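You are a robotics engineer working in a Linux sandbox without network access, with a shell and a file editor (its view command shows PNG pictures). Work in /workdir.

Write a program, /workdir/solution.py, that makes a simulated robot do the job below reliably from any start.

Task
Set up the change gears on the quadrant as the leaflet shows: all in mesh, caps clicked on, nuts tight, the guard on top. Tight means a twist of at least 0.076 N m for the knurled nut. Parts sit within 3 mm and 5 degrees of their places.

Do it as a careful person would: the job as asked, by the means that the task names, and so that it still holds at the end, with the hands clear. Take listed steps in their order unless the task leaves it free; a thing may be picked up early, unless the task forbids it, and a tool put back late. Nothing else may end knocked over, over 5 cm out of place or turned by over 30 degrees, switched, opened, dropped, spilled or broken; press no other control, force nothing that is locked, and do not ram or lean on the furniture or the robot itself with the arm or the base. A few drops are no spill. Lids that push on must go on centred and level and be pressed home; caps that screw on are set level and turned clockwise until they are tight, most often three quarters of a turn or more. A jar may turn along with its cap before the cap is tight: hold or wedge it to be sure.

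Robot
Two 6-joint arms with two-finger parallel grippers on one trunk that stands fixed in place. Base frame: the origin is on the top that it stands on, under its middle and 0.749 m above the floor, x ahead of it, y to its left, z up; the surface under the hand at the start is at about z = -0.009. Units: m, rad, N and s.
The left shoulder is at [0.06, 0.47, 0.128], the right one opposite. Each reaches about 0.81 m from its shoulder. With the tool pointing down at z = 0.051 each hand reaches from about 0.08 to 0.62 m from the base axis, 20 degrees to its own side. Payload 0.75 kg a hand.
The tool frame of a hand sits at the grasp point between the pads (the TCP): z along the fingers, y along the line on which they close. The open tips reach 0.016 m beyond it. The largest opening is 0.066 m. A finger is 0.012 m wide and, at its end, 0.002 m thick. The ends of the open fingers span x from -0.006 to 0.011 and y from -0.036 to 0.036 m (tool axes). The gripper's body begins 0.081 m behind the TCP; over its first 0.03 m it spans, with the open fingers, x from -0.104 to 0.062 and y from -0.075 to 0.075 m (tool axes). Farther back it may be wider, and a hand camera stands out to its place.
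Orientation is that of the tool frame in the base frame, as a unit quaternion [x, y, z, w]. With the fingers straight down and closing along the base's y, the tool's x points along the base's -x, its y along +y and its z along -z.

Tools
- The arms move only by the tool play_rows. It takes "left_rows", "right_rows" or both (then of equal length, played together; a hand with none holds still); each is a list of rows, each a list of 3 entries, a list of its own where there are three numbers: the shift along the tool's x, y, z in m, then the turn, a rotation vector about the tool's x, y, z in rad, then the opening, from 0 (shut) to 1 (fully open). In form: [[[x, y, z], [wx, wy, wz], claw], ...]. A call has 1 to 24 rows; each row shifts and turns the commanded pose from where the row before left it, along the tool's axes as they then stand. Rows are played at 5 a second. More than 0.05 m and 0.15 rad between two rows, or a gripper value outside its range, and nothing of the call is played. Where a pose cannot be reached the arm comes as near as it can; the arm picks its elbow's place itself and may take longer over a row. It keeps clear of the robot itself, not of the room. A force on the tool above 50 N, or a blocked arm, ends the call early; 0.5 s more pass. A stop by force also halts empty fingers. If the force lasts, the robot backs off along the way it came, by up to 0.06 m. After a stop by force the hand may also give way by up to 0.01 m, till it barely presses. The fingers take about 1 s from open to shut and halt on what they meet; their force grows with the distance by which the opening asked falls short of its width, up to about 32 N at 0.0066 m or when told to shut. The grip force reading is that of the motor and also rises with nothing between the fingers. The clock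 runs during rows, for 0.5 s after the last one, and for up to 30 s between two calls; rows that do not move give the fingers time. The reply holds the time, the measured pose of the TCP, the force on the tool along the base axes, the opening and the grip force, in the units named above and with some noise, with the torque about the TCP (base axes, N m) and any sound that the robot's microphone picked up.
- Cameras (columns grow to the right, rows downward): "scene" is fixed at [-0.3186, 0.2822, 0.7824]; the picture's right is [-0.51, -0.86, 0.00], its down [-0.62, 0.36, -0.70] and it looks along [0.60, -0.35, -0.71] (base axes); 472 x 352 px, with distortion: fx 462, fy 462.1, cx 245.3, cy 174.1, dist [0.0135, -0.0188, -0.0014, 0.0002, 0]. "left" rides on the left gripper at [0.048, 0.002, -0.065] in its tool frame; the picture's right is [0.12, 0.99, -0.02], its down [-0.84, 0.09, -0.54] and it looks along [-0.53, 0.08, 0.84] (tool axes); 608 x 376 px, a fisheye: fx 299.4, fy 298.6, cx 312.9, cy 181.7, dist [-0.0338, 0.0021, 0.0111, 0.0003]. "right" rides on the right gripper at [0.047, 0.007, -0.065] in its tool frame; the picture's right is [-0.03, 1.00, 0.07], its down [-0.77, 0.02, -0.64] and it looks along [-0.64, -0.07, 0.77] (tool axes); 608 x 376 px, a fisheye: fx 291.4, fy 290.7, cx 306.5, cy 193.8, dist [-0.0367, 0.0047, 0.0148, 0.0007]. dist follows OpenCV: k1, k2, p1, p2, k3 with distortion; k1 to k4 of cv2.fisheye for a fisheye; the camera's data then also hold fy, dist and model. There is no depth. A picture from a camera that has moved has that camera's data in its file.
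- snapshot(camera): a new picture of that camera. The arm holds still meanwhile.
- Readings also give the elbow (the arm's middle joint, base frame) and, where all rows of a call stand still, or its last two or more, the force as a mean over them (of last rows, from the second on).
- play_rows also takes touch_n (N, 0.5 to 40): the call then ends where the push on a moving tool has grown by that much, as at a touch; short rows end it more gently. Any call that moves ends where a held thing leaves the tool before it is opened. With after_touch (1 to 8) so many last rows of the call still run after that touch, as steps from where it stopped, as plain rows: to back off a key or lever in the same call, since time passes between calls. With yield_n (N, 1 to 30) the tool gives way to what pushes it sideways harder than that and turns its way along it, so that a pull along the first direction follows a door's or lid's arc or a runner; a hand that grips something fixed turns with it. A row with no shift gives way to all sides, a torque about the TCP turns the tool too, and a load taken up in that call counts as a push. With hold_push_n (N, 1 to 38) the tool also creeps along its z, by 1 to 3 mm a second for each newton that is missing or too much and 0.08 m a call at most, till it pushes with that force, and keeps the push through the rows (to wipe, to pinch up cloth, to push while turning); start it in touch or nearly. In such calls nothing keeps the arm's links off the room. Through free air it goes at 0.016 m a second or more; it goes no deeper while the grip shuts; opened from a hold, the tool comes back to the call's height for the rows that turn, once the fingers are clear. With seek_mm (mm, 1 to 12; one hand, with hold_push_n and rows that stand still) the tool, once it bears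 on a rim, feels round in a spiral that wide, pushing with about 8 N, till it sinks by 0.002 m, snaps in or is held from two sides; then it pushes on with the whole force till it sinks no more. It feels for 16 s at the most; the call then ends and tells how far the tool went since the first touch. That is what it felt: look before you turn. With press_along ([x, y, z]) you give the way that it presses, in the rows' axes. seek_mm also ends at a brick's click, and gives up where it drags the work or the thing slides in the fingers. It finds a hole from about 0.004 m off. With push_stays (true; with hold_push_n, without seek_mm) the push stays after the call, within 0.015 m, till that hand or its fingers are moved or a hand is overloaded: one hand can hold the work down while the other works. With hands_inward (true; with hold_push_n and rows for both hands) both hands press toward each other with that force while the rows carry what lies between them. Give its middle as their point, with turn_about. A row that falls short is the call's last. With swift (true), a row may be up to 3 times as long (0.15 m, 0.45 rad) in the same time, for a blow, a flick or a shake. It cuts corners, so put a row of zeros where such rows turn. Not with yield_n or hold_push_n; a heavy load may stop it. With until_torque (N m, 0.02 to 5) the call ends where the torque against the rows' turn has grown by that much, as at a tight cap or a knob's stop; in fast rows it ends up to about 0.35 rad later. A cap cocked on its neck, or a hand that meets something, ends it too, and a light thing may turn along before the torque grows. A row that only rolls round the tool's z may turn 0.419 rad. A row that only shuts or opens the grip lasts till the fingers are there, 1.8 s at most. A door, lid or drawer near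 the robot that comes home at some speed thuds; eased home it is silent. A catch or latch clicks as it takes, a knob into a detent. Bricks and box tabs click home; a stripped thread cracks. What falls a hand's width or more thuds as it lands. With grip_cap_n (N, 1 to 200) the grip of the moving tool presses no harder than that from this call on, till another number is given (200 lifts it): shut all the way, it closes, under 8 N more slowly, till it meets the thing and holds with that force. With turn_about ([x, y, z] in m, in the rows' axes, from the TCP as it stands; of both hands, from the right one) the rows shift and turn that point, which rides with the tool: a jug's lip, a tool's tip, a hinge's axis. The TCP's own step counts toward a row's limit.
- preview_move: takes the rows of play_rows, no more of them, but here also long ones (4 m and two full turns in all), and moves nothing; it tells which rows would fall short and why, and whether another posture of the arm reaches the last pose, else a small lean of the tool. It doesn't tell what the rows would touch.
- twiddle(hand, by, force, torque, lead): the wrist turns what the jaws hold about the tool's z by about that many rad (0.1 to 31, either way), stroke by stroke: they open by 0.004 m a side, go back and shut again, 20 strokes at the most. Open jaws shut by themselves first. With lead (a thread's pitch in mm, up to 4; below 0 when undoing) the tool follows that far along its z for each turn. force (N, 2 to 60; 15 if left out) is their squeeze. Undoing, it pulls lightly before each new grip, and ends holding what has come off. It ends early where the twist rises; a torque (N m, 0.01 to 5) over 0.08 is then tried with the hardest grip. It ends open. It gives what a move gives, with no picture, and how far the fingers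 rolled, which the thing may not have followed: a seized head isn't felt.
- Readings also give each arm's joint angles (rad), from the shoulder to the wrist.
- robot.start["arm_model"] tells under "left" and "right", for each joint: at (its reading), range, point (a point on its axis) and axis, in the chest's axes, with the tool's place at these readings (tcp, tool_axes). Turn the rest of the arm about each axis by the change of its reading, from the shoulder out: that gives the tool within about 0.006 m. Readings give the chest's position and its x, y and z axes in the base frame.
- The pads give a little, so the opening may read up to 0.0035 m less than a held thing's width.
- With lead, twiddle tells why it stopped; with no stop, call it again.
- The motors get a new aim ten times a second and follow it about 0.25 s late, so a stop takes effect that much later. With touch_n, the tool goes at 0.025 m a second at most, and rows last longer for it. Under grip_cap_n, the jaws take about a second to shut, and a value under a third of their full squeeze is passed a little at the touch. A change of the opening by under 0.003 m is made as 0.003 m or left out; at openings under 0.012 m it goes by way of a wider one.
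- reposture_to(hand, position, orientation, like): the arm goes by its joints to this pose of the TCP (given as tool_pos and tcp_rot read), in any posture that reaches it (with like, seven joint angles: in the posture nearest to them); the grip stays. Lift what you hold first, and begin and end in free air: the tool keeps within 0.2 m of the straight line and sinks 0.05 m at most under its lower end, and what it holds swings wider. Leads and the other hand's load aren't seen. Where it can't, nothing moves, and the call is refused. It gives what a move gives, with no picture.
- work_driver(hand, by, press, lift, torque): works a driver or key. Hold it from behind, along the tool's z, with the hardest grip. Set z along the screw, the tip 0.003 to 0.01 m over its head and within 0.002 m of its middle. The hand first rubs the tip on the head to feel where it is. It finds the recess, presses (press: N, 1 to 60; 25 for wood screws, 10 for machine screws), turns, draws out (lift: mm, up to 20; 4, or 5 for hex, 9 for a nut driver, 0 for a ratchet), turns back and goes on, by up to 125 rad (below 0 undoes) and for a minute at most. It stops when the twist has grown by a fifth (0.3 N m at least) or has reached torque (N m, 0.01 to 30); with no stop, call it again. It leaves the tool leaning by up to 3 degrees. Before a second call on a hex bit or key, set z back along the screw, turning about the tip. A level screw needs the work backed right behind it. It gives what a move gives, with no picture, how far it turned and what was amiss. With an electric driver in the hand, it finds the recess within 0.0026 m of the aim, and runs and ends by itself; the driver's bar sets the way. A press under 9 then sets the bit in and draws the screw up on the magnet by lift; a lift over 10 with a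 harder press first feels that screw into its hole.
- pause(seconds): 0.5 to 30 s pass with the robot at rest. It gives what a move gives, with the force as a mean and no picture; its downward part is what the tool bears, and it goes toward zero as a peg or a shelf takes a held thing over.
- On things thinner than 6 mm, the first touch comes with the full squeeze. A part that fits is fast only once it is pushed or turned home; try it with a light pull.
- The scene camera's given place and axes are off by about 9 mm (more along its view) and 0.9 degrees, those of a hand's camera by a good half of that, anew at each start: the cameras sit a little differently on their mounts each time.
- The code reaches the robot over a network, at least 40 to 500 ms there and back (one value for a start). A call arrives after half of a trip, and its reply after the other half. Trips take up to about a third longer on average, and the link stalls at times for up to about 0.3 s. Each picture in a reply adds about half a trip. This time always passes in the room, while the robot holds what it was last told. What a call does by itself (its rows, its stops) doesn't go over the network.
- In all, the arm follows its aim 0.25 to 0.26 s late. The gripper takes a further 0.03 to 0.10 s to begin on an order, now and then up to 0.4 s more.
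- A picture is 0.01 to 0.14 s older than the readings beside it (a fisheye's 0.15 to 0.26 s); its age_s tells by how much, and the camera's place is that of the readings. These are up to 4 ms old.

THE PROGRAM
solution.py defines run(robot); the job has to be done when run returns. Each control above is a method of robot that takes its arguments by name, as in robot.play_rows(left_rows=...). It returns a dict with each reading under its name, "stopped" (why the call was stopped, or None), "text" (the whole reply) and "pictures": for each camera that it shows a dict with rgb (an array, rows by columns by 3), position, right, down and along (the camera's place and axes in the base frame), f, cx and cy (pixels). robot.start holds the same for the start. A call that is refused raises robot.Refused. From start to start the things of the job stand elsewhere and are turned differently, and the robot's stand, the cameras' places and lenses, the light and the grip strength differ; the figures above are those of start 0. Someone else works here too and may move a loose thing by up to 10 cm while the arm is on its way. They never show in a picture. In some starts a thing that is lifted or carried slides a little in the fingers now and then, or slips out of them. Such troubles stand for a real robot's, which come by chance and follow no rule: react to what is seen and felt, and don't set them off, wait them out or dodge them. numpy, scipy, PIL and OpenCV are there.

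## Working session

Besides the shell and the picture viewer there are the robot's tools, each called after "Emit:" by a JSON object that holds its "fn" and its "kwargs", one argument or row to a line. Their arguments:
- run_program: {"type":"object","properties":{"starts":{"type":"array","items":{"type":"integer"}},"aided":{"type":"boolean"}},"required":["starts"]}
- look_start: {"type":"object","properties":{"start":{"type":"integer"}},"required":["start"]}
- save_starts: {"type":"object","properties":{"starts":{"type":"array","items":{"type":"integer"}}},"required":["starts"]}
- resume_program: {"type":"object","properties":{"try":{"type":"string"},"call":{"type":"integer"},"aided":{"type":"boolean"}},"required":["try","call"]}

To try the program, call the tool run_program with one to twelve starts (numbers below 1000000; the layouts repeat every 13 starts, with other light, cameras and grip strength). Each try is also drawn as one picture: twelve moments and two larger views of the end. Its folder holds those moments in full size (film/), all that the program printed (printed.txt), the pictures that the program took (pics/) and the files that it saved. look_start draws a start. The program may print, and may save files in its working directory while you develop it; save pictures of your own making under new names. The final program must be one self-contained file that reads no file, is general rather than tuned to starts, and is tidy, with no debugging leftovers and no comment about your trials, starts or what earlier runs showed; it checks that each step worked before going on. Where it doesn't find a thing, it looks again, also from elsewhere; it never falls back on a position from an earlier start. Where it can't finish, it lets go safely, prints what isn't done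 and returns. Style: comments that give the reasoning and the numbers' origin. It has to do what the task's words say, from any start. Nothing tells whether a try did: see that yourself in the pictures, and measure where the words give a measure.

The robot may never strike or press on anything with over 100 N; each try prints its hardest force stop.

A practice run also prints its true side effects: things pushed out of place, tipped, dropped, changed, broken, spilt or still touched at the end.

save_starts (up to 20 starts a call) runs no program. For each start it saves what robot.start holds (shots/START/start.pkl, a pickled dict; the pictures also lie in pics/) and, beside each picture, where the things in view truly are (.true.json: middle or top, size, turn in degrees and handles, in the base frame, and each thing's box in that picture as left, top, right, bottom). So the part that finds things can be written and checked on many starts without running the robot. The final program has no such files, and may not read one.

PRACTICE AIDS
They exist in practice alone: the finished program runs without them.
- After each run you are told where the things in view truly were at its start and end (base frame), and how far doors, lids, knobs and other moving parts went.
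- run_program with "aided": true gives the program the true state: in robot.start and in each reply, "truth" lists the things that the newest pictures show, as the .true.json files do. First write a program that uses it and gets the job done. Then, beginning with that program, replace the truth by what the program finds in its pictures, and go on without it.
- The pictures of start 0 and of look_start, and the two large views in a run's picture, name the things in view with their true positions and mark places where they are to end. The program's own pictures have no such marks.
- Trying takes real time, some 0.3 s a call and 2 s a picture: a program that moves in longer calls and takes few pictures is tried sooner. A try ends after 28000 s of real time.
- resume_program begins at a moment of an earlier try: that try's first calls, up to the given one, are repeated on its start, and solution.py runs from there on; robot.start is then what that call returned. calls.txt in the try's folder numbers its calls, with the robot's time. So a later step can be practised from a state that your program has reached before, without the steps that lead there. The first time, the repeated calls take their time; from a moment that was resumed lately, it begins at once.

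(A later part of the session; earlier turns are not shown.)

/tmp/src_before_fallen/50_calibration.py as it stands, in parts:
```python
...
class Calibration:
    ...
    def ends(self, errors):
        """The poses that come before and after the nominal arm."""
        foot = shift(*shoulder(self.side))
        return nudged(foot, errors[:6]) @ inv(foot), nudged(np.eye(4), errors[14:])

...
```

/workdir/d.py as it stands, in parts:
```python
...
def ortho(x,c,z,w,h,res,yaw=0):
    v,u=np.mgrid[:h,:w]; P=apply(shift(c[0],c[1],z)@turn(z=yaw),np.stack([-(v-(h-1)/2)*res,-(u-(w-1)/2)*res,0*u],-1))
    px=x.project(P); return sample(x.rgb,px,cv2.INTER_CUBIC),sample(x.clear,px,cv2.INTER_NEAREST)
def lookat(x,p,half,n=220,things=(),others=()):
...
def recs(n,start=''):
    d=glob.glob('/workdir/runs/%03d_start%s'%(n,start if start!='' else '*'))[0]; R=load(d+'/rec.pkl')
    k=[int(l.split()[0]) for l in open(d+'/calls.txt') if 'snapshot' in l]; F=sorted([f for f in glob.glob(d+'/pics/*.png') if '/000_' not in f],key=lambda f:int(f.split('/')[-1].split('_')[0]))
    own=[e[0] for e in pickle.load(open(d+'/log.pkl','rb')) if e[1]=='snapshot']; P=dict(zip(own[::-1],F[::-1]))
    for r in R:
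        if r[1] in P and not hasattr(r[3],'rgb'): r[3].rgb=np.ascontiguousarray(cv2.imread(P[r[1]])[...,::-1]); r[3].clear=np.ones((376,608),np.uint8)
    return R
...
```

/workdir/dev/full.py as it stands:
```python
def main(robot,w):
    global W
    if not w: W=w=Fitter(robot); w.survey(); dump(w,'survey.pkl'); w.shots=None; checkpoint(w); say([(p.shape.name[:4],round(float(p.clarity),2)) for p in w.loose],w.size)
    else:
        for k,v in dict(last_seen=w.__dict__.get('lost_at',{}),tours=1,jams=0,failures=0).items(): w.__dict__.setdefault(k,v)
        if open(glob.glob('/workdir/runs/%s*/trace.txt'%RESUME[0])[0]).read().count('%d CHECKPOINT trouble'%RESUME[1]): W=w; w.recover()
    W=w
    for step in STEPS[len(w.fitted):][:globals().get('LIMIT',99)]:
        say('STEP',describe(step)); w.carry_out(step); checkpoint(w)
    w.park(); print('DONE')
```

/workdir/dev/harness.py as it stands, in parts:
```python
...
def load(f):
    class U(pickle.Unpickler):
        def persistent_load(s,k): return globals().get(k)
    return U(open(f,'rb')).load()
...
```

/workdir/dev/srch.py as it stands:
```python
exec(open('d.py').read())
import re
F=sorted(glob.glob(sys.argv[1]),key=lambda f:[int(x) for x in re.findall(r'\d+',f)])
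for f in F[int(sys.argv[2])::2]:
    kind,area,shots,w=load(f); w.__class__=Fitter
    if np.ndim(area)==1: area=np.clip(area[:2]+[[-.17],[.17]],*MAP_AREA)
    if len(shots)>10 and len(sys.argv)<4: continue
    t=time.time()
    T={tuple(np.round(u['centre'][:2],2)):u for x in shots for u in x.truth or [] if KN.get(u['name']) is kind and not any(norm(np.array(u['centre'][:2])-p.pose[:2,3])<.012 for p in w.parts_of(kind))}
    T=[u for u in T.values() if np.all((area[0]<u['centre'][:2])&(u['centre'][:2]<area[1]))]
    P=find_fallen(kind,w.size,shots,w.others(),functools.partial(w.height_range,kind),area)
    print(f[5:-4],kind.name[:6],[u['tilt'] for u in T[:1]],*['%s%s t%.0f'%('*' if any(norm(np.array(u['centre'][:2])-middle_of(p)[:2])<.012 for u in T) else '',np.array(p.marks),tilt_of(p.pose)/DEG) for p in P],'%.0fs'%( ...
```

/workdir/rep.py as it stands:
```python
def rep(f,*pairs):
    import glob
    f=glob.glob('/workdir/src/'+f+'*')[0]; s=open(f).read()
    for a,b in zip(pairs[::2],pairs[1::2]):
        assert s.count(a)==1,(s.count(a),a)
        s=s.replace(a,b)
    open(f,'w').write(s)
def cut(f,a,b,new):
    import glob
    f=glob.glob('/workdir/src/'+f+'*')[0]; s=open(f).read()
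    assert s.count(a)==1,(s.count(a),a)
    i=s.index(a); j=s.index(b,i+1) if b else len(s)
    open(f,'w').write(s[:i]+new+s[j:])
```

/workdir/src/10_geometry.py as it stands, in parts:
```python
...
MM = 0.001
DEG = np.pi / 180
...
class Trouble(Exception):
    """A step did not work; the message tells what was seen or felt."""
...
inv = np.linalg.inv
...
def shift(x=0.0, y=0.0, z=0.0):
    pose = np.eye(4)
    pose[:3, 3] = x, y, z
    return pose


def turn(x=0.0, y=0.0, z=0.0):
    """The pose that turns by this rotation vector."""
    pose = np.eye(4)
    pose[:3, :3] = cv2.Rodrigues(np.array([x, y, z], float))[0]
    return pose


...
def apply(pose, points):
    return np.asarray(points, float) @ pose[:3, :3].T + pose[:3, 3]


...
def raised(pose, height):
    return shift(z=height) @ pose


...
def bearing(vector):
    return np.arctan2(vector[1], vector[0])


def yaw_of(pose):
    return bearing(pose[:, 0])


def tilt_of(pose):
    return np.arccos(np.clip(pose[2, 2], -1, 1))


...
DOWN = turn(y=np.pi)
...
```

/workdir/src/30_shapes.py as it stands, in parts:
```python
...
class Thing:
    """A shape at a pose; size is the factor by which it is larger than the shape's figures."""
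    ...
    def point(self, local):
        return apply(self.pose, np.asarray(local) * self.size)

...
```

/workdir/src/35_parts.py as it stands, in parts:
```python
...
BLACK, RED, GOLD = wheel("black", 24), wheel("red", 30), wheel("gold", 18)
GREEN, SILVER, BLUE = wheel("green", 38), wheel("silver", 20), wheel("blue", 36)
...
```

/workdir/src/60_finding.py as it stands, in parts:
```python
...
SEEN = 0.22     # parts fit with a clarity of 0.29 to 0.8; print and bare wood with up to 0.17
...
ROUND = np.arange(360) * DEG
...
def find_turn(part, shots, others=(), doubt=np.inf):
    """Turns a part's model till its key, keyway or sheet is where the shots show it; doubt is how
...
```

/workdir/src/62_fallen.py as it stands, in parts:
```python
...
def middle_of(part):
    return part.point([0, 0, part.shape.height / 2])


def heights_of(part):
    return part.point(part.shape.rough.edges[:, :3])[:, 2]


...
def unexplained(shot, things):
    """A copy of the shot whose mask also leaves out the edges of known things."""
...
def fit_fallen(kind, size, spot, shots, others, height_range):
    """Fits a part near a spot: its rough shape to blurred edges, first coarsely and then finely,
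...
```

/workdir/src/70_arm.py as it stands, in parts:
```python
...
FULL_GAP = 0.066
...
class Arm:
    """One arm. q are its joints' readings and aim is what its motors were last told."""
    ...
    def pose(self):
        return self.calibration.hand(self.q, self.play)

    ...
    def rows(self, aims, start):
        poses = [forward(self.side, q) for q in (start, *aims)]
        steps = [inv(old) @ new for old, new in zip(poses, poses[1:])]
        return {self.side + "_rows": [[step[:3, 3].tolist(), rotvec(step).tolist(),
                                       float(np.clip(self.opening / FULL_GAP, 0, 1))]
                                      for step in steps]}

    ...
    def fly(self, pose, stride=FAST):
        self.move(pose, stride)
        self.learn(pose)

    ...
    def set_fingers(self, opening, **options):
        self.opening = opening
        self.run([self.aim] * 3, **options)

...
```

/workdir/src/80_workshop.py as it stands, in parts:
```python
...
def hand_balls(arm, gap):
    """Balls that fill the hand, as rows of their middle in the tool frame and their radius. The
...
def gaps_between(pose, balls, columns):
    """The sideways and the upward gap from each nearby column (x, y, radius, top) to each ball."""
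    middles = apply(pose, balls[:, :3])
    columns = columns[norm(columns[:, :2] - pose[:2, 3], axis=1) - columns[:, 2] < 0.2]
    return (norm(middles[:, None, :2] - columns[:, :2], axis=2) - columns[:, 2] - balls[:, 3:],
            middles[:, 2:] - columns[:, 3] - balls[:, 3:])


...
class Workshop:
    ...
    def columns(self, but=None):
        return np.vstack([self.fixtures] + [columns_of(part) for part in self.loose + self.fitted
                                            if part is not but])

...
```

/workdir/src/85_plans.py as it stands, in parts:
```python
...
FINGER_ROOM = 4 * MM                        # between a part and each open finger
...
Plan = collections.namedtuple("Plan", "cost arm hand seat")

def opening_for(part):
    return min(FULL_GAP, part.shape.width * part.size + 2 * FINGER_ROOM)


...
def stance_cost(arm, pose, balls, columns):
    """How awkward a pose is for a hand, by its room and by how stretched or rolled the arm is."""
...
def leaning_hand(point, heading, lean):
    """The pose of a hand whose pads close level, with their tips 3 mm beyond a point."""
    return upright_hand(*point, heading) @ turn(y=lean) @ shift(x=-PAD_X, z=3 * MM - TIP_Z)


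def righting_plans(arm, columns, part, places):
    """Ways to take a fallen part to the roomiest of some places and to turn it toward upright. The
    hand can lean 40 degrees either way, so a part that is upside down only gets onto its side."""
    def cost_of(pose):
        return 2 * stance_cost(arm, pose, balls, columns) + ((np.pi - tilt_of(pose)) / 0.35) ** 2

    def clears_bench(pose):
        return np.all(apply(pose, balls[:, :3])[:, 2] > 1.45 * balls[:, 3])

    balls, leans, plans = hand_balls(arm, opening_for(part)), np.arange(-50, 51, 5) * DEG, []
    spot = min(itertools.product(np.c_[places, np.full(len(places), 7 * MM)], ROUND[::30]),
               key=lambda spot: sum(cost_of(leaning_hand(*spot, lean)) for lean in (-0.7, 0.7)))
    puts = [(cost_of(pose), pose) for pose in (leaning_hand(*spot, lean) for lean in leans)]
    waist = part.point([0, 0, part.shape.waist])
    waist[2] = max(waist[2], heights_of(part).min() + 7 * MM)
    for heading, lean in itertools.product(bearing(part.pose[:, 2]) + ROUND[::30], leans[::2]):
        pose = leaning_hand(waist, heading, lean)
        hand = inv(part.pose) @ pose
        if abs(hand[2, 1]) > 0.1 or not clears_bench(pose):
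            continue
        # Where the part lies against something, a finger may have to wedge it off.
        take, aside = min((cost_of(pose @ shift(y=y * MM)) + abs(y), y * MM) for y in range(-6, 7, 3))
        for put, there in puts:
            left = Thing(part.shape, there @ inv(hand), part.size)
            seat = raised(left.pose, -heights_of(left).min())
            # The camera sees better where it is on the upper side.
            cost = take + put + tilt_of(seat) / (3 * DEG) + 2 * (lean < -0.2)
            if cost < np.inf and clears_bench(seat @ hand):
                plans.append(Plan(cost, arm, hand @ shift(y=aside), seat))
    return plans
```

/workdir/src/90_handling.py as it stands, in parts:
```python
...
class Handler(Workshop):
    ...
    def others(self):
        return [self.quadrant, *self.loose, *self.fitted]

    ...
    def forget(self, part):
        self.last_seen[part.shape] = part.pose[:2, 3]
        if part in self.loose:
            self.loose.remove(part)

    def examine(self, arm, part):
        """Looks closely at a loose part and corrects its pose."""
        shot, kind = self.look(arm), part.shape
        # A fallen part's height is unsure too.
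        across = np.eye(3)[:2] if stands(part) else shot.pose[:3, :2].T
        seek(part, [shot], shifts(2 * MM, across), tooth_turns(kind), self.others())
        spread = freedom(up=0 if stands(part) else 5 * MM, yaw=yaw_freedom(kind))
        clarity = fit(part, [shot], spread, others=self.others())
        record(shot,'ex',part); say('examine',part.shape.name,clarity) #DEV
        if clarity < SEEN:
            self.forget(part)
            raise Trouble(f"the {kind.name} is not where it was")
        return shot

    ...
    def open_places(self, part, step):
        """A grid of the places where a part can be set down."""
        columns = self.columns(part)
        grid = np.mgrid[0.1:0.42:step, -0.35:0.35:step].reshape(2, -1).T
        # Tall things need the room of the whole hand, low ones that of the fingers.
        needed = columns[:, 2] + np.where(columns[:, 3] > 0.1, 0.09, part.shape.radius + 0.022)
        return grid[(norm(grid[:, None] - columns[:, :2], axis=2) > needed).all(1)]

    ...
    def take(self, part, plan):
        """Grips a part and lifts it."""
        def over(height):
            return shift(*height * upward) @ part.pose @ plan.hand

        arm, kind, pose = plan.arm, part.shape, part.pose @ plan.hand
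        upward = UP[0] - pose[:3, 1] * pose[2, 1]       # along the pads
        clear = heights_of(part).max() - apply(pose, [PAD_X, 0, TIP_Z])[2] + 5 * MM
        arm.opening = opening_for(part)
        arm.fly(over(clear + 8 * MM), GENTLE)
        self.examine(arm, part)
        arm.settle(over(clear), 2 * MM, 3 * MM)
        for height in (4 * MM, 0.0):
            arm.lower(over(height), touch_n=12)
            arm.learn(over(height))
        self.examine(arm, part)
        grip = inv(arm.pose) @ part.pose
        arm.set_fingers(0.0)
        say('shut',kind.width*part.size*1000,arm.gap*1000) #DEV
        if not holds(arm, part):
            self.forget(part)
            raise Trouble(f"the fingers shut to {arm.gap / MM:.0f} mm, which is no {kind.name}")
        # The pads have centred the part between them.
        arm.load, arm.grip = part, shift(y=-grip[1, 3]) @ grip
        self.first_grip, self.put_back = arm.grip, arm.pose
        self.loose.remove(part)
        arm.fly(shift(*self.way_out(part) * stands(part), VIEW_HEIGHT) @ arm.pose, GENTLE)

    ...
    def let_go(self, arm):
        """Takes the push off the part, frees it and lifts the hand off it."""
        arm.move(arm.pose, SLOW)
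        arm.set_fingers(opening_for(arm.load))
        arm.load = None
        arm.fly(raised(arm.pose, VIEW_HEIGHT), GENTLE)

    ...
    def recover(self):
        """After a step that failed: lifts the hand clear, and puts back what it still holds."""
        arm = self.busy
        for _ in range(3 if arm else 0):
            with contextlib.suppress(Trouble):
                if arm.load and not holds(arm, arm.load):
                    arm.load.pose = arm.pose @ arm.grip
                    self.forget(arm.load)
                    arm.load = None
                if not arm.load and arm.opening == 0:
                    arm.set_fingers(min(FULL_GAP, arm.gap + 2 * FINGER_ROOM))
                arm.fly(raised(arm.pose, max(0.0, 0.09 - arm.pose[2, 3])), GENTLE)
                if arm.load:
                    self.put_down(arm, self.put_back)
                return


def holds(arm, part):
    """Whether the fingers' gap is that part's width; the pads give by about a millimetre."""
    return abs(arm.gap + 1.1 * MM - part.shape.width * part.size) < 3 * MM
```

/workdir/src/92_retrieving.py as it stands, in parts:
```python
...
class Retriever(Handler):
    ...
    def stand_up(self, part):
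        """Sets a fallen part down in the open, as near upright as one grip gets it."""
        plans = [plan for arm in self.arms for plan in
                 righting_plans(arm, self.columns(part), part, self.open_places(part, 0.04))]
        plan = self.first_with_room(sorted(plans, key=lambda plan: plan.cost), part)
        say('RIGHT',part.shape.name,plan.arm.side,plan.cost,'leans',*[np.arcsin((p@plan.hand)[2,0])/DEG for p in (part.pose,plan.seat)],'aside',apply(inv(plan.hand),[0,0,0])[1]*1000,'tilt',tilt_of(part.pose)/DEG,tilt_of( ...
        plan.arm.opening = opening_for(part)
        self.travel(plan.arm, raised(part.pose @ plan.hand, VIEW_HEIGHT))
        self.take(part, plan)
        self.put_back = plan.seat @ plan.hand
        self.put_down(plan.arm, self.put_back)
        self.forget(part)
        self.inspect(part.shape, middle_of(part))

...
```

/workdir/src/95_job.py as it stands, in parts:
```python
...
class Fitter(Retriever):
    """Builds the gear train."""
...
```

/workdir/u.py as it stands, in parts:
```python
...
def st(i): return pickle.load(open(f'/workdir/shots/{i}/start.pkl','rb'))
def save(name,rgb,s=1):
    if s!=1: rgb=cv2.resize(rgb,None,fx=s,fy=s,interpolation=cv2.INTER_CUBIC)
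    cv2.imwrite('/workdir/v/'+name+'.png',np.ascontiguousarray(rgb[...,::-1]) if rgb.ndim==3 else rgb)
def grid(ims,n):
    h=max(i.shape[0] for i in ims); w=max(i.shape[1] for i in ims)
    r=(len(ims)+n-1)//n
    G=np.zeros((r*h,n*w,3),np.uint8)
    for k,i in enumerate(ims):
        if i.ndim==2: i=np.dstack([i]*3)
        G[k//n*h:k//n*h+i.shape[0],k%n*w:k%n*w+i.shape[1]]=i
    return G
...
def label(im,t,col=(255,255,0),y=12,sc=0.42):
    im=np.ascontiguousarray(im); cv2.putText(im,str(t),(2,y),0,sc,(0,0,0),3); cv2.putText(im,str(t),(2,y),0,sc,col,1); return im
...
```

```bash
cd /workdir && PYTHONPATH=. python -c "
from rep import *
rep('62','        find_turn(part, shots, others)','        find_turn(part, shots)')"; (for k in 0 1; do (timeout 560 python dev/srch.py 'runs/031_*/search*.pkl' $k) > /tmp/o$k 2>&1 & done; wait; cat /tmp/o0 /tmp/o1 | cut -c5-120)
```

```text
start14/search183 collar [180] *[0.67 0.75 0.61] t2 27s
start14/search467 sleeve [22] *[0.37 0.5  0.34] t20 70s
start14/search779 gold w [180] *[0.5  0.45 0.41] t1 [0.25 0.28 0.11] t89 [0.24 0.26 0.08] t90 22s
start14/search1084 gold w [] 9s
start16/search186 collar [0] *[0.76 0.72 0.7 ] t2 26s
start16/search362 green  [0] *[0.76 0.48 0.63] t0 [0.46 0.32 0.08] t63 [0.34 0.19 0.09] t93 18s
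start16/search587 green  [] 4s
start16/search884 cap [90] *[0.47 0.58 0.38] t92 *[0.23 0.44 0.17] t64 46s
start16/search1075 nut [90] *[0.48 0.41 0.34] t88 53s
start16/search1226 sleeve [0] *[0.56 0.46 0.48] t1 [0.33 0.36 0.17] t111 86s
start17/search324 cap [180] *[0.66 0.54 0.59] t179 [0.24 0.3  0.12] t114 53s
start17/search614 black  [180] *[0.74 0.67 0.63] t0 [0.25 0.21 0.1 ] t70 [0.24 0.22 0.13] t65 32s
start17/search923 black  [180] *[0.59 0.58 0.55] t1 18s
start21/search239 sleeve [100] *[0.41 0.44 0.31] t97 [0.12 0.32 0.06] t111 66s
start14/search304 cap [180] *[0.68 0.72 0.63] t178 44s
start14/search568 nut [180] *[0.43 0.48 0.36] t176 55s
start14/search1176 gold w [] 10s
start16/search299 green  [0] *[0.79 0.55 0.69] t0 [0.29 0.16 0.07] t47 22s
start16/search1008 nut [90] *[0.45 0.42 0.3 ] t88 53s
start16/search1142 nut [90] *[0.46 0.4  0.31] t89 51s
start17/search196 nut [] 58s
start17/search438 cap [180] *[0.7  0.63 0.57] t179 [0.21 0.32 0.1 ] t99 [0.18 0.28 0.07] t35 34s
start17/search1003 black  [] [0.28 0.39 0.09] t54 10s
start21/search354 cap [180] *[0.7  0.71 0.64] t179 40s
start21/search613 nut [0] *[0.53 0.55 0.49] t1 65s
start21/search826 green  [0] *[0.79 0.53 0.73] t0 [0.4  0.16 0.06] t88 [0.37 0.18 0.14] t75 21s
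start21/search1109 green  [0] *[0.74 0.55 0.68] t0 8s
start21/search1623 collar [0] *[0.68 0.65 0.61] t0 26s
```

```bash
cd /workdir && cat > /tmp/a.py <<'E'
exec(open('d.py').read())
ims=[]
for n,s in [(28,48),(28,40),(26,7),(26,10)]:
    R=recs(n,s)
    for kind in (GOLD,SILVER,BLACK,RED,BLUE):
        X=[r for r in R if r[4][0].shape is kind and r[2] in('ex','key') and r[4][0].pose[2,3]<.003]
        for r in (X[:1]+X[1:][-3:-2]+X[:1])[:2 if kind in (GOLD,SILVER) else 1]:
            t=r[4][0]; ims.append(label(ortho(r[3],t.pose[:3,3],.01,200,200,(t.shape.radius+.002)/100,yaw_of(t.pose))[0],'%d %s'%(s,r[2])))
save('a',grid(ims,7))
E
python /tmp/a.py
```

```text
(no output)
```

View /workdir/v/a.png

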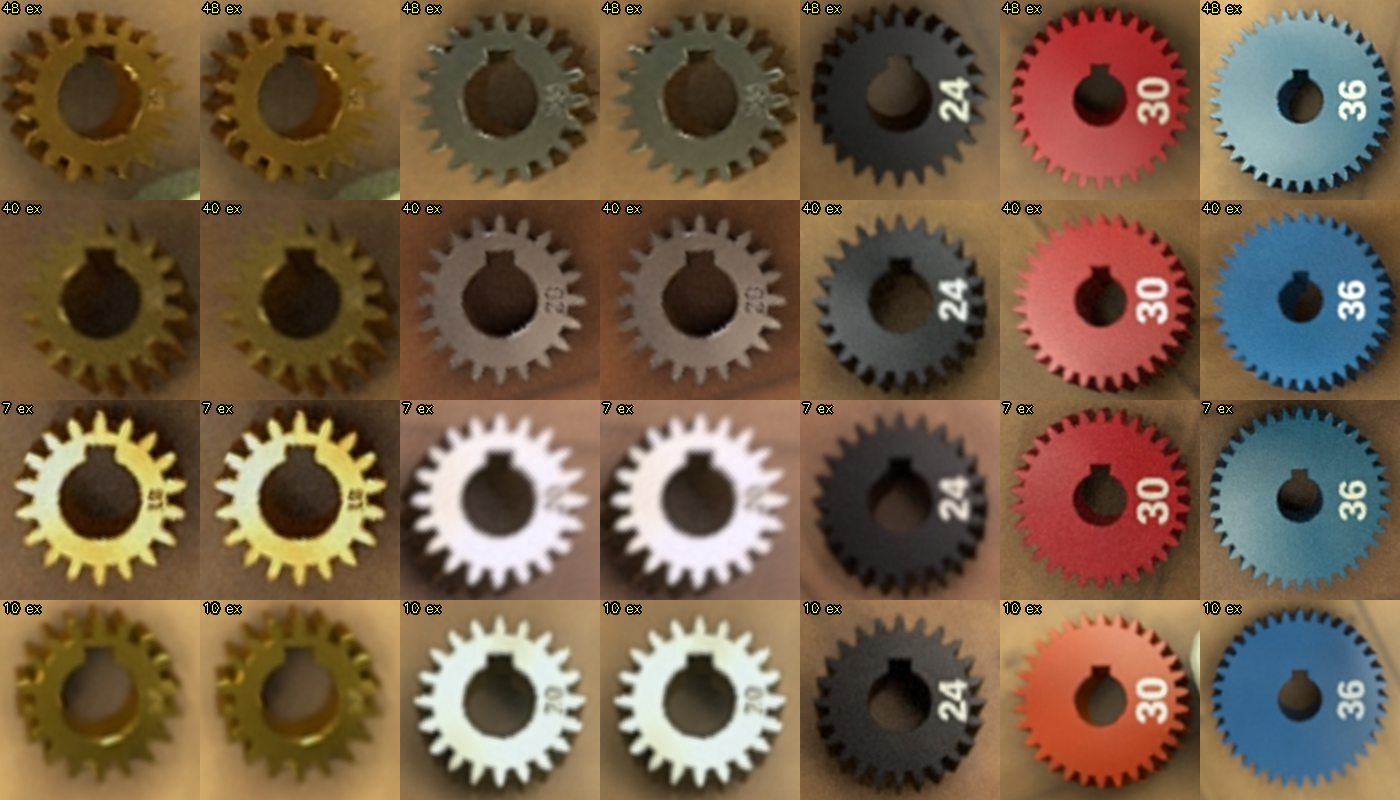

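```bash
cd /workdir && ls v | head -50; ls runs | head -20; ls runs/001*/pics runs/002*/pics | head -40
```

```text
a.png
a29.png
a30.png
b.png
c.png
d.png
002_start10
003_start0
004_start0
006_start5
007_start0
007_start1
007_start5
007_start9
008_start2
009_start2
010_start2
011_start2
012_start2
013_start2
014_start2
015_start2
016_start2
017_start2
018_start2
019_start0
runs/002_start10/pics:
000_left.json
000_left.png
000_right.json
000_right.png
000_scene.json
000_scene.pngls: cannot access 'runs/001*/pics': No such file or directory
```

```bash
cd /workdir && cat > /tmp/a.py <<'E'
from u import *
ims=[]
for s in (0,3,22,31):
    r=st(s)['pictures']['scene']['rgb']; ims.append(cv2.resize(r[:170,60:330],None,fx=2.6,fy=2.6,interpolation=cv2.INTER_CUBIC))
save('a',grid(ims,2))
E
python /tmp/a.py; ls runs/003*/pics runs/004*/pics runs/006*/pics | head -30; ls pics
```

```text
runs/003_start0/pics:
000_left.json
000_left.png
000_right.json
000_right.png
000_scene.json
000_scene.png
020_left.json
020_left.png
023_left.json
023_left.png
025_left.json
025_left.png
027_left.json
027_left.png
030_left.json
030_left.png
032_left.json
032_left.png
034_left.json
034_left.png
037_left.json
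037_left.png
039_left.json
039_left.png
042_left.json
042_left.png
045_left.json
045_left.png
047_left.json
```

View /workdir/v/a.png

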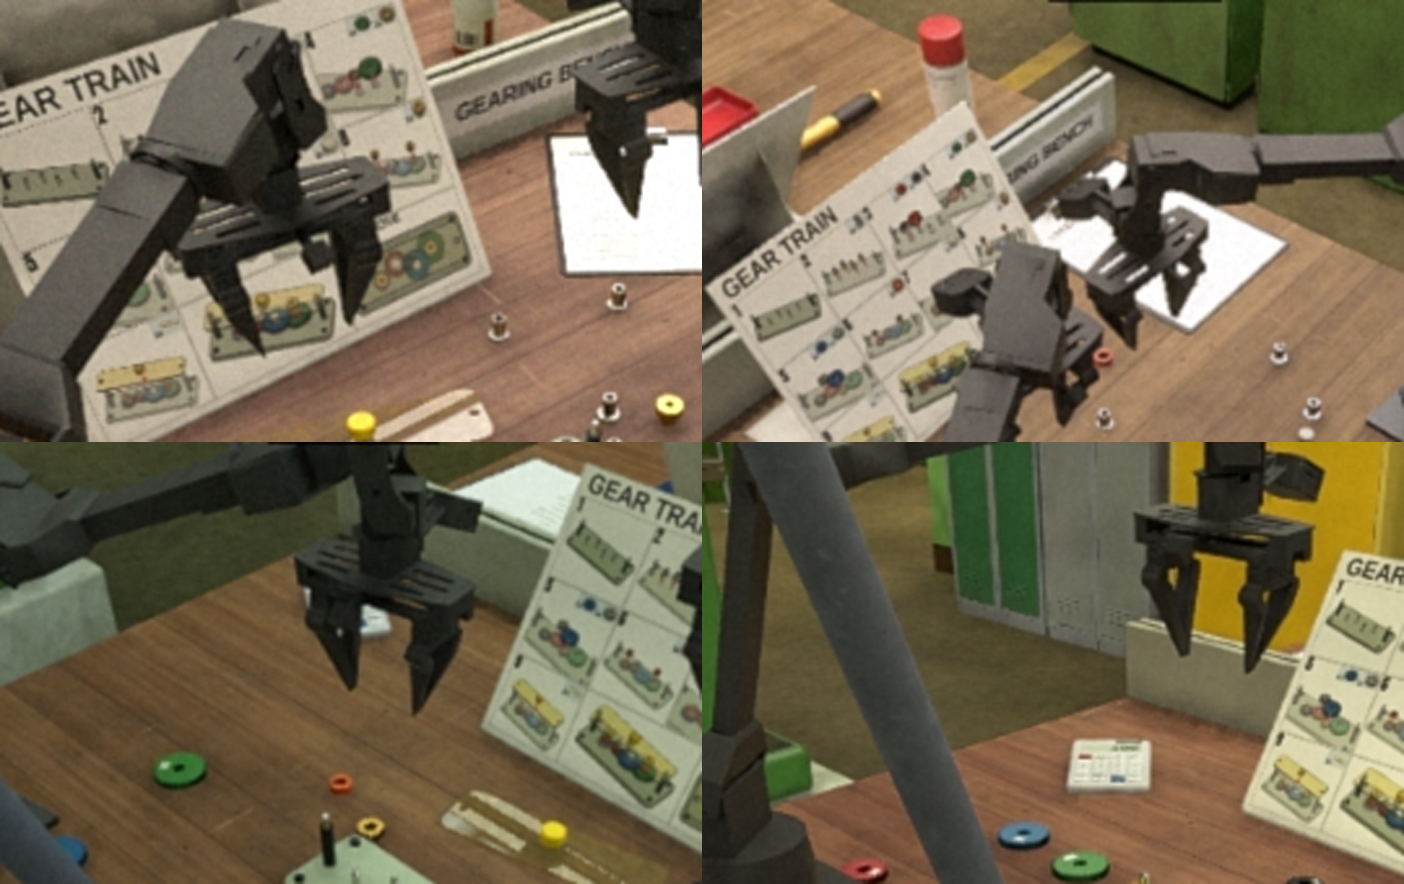

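```bash
cd /workdir && cat runs/031_start17/printed.txt | cut -c1-200; ./tl 31 17 196 270 170 | grep -v settle; ./tl 31 17 548 563 170; cat slides.py
```

```text
nut 58 calls 1 [0, 90]
collar outer the collar is not where it was
sleeve outer stopped in row 7 (right hand): the held thing left the tool; the commanded pose is now the measured one
cap stopped in row 3 (left hand): the force on the tool changed by as much as was asked; the commanded pose now lies on the row's line, as far along as the tool got
cap the fingers shut to 0 mm, which is no cap
cap the cap is not where it was
cap 295 calls 1 [90]
black wheel the black wheel is not where it was
black wheel the black wheel is not where it was
black wheel the black wheel is not where it was
black wheel 465 calls 0 [180]
calls 1027 real 1540 cpu 362 mem 486
196 SEARCH nut 6
196 STEP collar
202 PLAN collar left 5.29 lean 24.0 [0.02 0.09] [0.24 -0.04 0.06]
207 examine collar 0.09
208 STEP sleeve
213 PLAN sleeve right 0.3 lean 0.0 [0.17 -0.01] [0.26 0.01 0.06]
218 examine sleeve 0.45
218 turn 0.05 6.0
223 key 0.01 5.0
233 key 0.15 4.0
238 key 0.18 5.0
243 key 0.18 3.0
248 PLAN sleeve right 0.31 lean 0.0 [0.17 -0.01] [0.26 0.01 0.06]
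253 examine sleeve 0.32
253 turn 0.21 -76.0
255 examine sleeve 0.5
260 examine sleeve 0.49
261 shut 13.88 12.9
263 held 0.46 0.46 [0.1 -0.03 -0.32 -0.02 0.28 -0.]
265 ! play_rows stopped in row 7 (right hand): the held thing left the tool; the commanded pose is now the measured one
267 STEP cap
550 INSPECT cap [300.65 -350.82 9.68] 0.4 [0.3 0.51] [299.1 -345.95 9.64] 92.41
551 RIGHT cap right 15.07 leans 40.0 -35.0 aside 0.0 tilt 92.41 17.41 [0.3 -0.35 0.]
556 examine cap 0.25
558 settle 0 [0.64 0.41 0.87 -0. 0. 0.]
561 examine cap 0.2
561 TROUBLE the cap is not where it was
562 STEP black wheel
# true and believed change of each held part's place in the hand since it was taken
import sys
exec(open('d.py').read())
for n in map(int,sys.argv[1:]):
  for d in sorted(glob.glob('runs/%03d_start*'%n)):
    R=load(d+'/rec.pkl'); mid=lambda t:t.point([0,0,t.shape.height/2])
    def T(r):
        c=[u for u in (r[3].truth or []) if KN.get(u['name']) is r[4][0].shape]
        c=[u for u in c if norm(np.array(u['centre'])-mid(r[4][0]))<.03]
        return min(c,key=lambda u:norm(np.array(u['centre'])-mid(r[4][0]))) if c else None
    E=[(mid(r[4][0]),T(r)['centre']) for r in R if r[2]=='ex' and T(r)]
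    A=np.array([e[1]+[1] for e in E]); B=np.array([e[0] for e in E]); X=np.linalg.lstsq(A[:,[0,1,3]],B-A[:,:3],rcond=None)[0]
    out=[]; N=0
    for r in R:
        t=r[4][0]; u=T(r); H=inv(r[3].hand.pose)
        if r[2]=='ex': g0=apply(H,mid(t)); k0=r[0]
        if r[2]=='held' and u:
            c=np.array(u['centre']); c=c+np.r_[c[:2],1]@X; a=(apply(H,c)-g0)*1000; b=(apply(H,mid(t))-g0)*1000; N+=1
            if max(norm(a[[0,2]]),norm(b[[0,2]]))>2 or u['tilt']>3 or tilt_of(t.pose)>3*DEG: out.append('%d%s(%.0f,%.0f,%d°|%.0f,%.0f,%.0f°)'%(r[0],t.shape.name[:3],a[0],a[2],u['tilt'],b[0],b[2],tilt_of(t.pose)/DEG))
    print(d[5:],N,*out[:14])
```

```bash
cd /workdir && cat > /tmp/a.py <<'E'
exec(open('d.py').read())
ims=[]
for s,c in [(16,1023),(17,550)]:
    kind,spot,shots,w=load('runs/031_start%d/insp%d.pkl'%(s,c))
    ims+=[label(lookat(x,spot,.045,260),'%d %d'%(s,c)) for x in shots]
R=[r for r in recs(31,16) if 1023<r[0]<1173]+[r for r in recs(31,17) if 550<r[0]<562]
ims+=[label(lookat(x,T[0].point([0,0,.005]),.04,260,T,T),'%d %s'%(k,tag)) for _,k,tag,x,T in R]
save('a',grid(ims,6))
E
python /tmp/a.py
```

```text
(no output)
```

View /workdir/v/a.png

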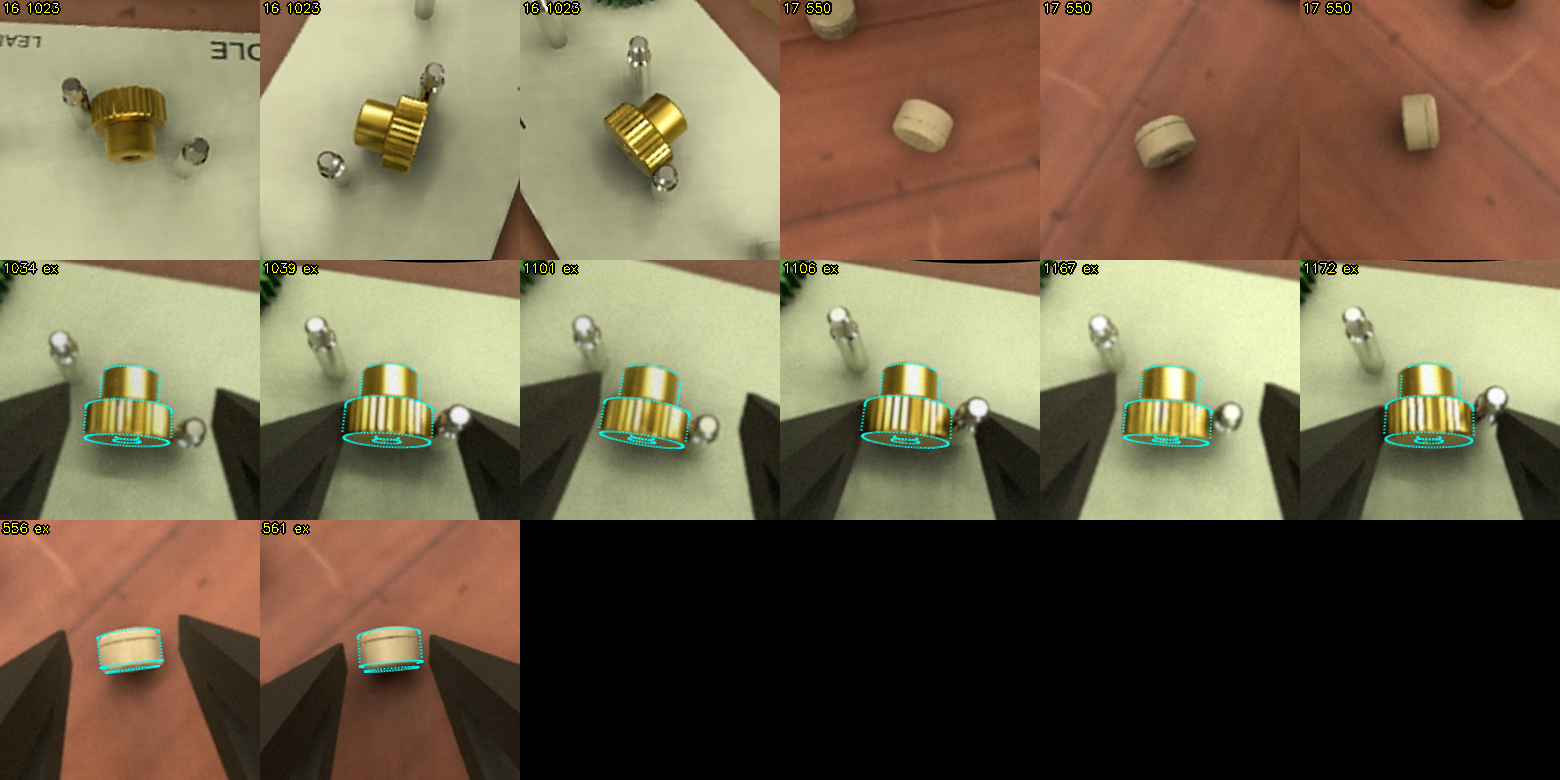

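```bash
cd /workdir && cat > /tmp/e.py <<'E'
from rep import *
rep('90','''        if clarity < SEEN:
            self.forget(part)''','''        if clarity < (SEEN if tilt_of(part.pose) < 30 * DEG else SEEN / 2):
            self.forget(part)''',
'''        arm.opening = opening_for(part)
        arm.fly(over(clear''','''        arm.opening = opening_for(part, plan.hand)
        arm.fly(over(clear''',
'''        if not holds(arm, part):
            self.forget(part)''','''        if not holds(arm, part, plan.hand):
            self.forget(part)''',
'''        if not holds(arm, part):
            raise Trouble(f"the {kind.name} has slipped")''','''        if not still_holds(arm):
            raise Trouble(f"the {kind.name} has slipped")''',
'arm.set_fingers(opening_for(arm.load))','arm.set_fingers(opening_for(arm.load, inv(arm.grip)))',
'if arm.load and not holds(arm, arm.load):','if arm.load and not still_holds(arm):',
'''def holds(arm, part):''','''def holds(arm, part, hand):''',
'''    return abs(arm.gap + 1.1 * MM - part.shape.width * part.size) < 3 * MM
''','''    return abs(arm.gap + 1.1 * MM - width_in(part, hand)) < 3 * MM


def still_holds(arm):
    return holds(arm, arm.load, inv(arm.grip))
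''')
rep('95','not holds(arm, arm.load)','not still_holds(arm)')
rep('85','''def opening_for(part):
    return min(FULL_GAP, part.shape.width * part.size + 2 * FINGER_ROOM)
''','''def width_in(part, hand):
    """The width of a part in a hand at this pose, which takes it by its sides or by its ends."""
    return (part.shape.width if abs(hand[2, 1]) < 0.7 else part.shape.height) * part.size


def opening_for(part, hand=DOWN):
    return min(FULL_GAP, width_in(part, hand) + 2 * FINGER_ROOM)
''')
cut('85','def righting_plans',None,'''def righting_plans(arm, columns, part, places):
    """Ways to take a fallen part to the roomiest of some places and to turn it toward upright. The
    hand can lean 40 degrees either way, so a part that is upside down only gets onto its side. One
    that lies hemmed in may have to be taken by its ends, which only gets it into the open."""
    def cost_of(pose, balls):
        return 2 * stance_cost(arm, pose, balls, columns) + ((np.pi - tilt_of(pose)) / 0.35) ** 2

    def clears_bench(pose):
        return np.all(apply(pose, usual[:, :3])[:, 2] > 1.45 * usual[:, 3])

    usual, leans, plans = hand_balls(arm, opening_for(part)), np.arange(-50, 51, 5) * DEG, []
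    spot = min(itertools.product(np.c_[places, np.full(len(places), 7 * MM)], ROUND[::30]),
               key=lambda spot: sum(cost_of(leaning_hand(*spot, lean), usual) for lean in (-0.7, 0.7)))
    puts = [(cost_of(pose, usual), pose) for pose in (leaning_hand(*spot, lean) for lean in leans)]
    for heading, lean in itertools.product(bearing(part.pose[:, 2]) + ROUND[::30], leans[::2]):
        slant = abs(part.pose[:, 2] @ turn(z=heading)[:, 1])
        waist = middle_of(part) if slant > 0.9 else part.point([0, 0, part.shape.waist])
        waist[2] = max(waist[2], heights_of(part).min() + 7 * MM)
        pose = leaning_hand(waist, heading, lean)
        if 0.1 < slant <= 0.9 or not clears_bench(pose):
            continue
        hand = inv(part.pose) @ pose
        opened, shut = (hand_balls(arm, gap(part, hand)) for gap in (opening_for, width_in))
        # Where the part lies against something, a finger may have to wedge it off.
        take, aside = min((cost_of(pose @ shift(y=y * MM), opened) + abs(y), y * MM)
                          for y in range(-6, 7, 3))
        take += 12 * max(0, -np.maximum(*gaps_between(pose, shut, columns)).min(initial=1) / MM - 1)
        for put, there in puts:
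            left = Thing(part.shape, there @ inv(hand), part.size)
            seat = raised(left.pose, -heights_of(left).min())
            # The camera sees better where it is on the upper side.
            cost = take + put + tilt_of(seat) / (3 * DEG) + 2 * (lean < -0.2)
            if cost < np.inf and clears_bench(seat @ hand):
                plans.append(Plan(cost, arm, hand @ shift(y=aside), seat))
    return plans
''')
rep('92','plan.arm.opening = opening_for(part)','plan.arm.opening = opening_for(part, plan.hand)')
E
PYTHONPATH=. python /tmp/e.py; cat > /tmp/a.py <<'E'
exec(open('d.py').read())
for s,c in [(16,1023),(17,550),(21,253),(16,903),(14,680),(14,484),(16,316)]:
    kind,spot,shots,w=load('runs/031_start%d/insp%d.pkl'%(s,c)); O=w.others(); shots=[unexplained(x,O) for x in shots]
    F=sorted(fit_fallen(kind,w.size,spot,shots,O,functools.partial(w.height_range,kind)),key=lambda a:-a[0]); part=F[0][1]; t=time.time()
    P=sorted([p for a in w.arms for p in righting_plans(a,w.columns(),part,w.open_places(part,.04))],key=lambda p:p.cost)
    print(s,c,kind.name,[(round(float(c),2),(p.pose[:3,2]).round(1)) for c,p in F],'%.0fs'%(time.time()-t))
    for e in (0,1):
        for p in [p for p in P if (abs(p.hand[2,1])>.7)==e][:1]: print('   ends' if e else '   sides',round(p.cost,1),round(tilt_of(p.seat)/DEG))
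E
python /tmp/a.py
cat > dev/slips.py <<'E'
_run=Arm.run; SLIP={'n':None}
def _run2(self,aims,**o):
    if self.load and SLIP['n'] is not None and len(aims)>5 and not o and any(f.name in('travel','take') for f in traceback.extract_stack()):
        SLIP['n']-=len(aims)
        if SLIP['n']<0:
            k=max(4,len(aims)+SLIP['n']); SLIP['n']=None; _run(self,aims[:k-2]); self.opening=min(FULL_GAP,self.gap+.008); _run(self,aims[k-2:k+2]); self.opening=0.; _run(self,[self.aim]*3)
            raise Trouble('let go for practice at %s'%(self.pose[:3,3]*1000).round())
    _run(self,aims,**o)
Arm.run=_run2
_co=Fitter.carry_out
def _co2(w,step):
    rng=np.random.default_rng(int(abs(w.quadrant.pose[1,3])*1e6)); which=list(rng.permutation(17)[:NSLIP]); rows=rng.integers(4,28,17); k=len(w.fitted)
    SLIP['n']=int(rows[k]) if k in which and step.kind not in w.last_seen else None
    _co(w,step)
Fitter.carry_out=_co2
NSLIP=5
E
cat dev/slips.py dev/full.py > dev/fs.py; ./mk dev/fs.py; df -h . | tail -1; du -sh runs
```

```text
16 1023 nut [(0.41, array([-1. , -0.2, -0. ])), (0.25, array([ 0.2, -0.2,  1. ])), (0.2, array([-0., -0.,  1.])), (0.16, array([-0.,  0., -1.]))] 2s
   sides 44.6 10
   ends 35.0 90
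17 550 cap [(0.41, array([-0.9,  0.5, -0. ])), (0.4, array([-0.9,  0.5, -0. ])), (0.24, array([0., 0., 1.])), (0.23, array([-0., -0., -1.]))] 1s
   sides 15.1 17
   ends 31.3 92
21 253 sleeve [(0.44, array([-0.9,  0.4, -0.2])), (0.44, array([-0.9,  0.4, -0.2]))] 2s
   sides 24.3 31
   ends 42.4 100
16 903 cap [(0.53, array([ 1. , -0.1, -0. ])), (0.44, array([-1. ,  0.2, -0. ])), (0.27, array([0., 0., 1.])), (0.23, array([-0., -0., -1.]))] 2s
   sides 16.3 21
   ends 32.8 91
14 680 nut [(0.38, array([ 0.4, -0.8,  0.4])), (0.21, array([ 0., -0.,  1.])), (0.19, array([ 0.2, -0.7, -0.7])), (0.15, array([-0.,  0., -1.]))] 1s
   sides 9.1 1
   ends 24.3 69
14 484 sleeve [(0.49, array([0.2, 0.3, 0.9])), (0.3, array([ 0., -0.,  1.])), (0.27, array([-0.2, -0.5, -0.9])), (0.18, array([ 0., -0., -1.]))] 1s
   sides 2.6 2
16 316 green wheel [(0.6, array([0., 0., 1.])), (0.59, array([ 0., -0.,  1.]))] 2s
   sides 3.0 0
/dev/vda        252G   18G   64G  22% /
16G	runs
```

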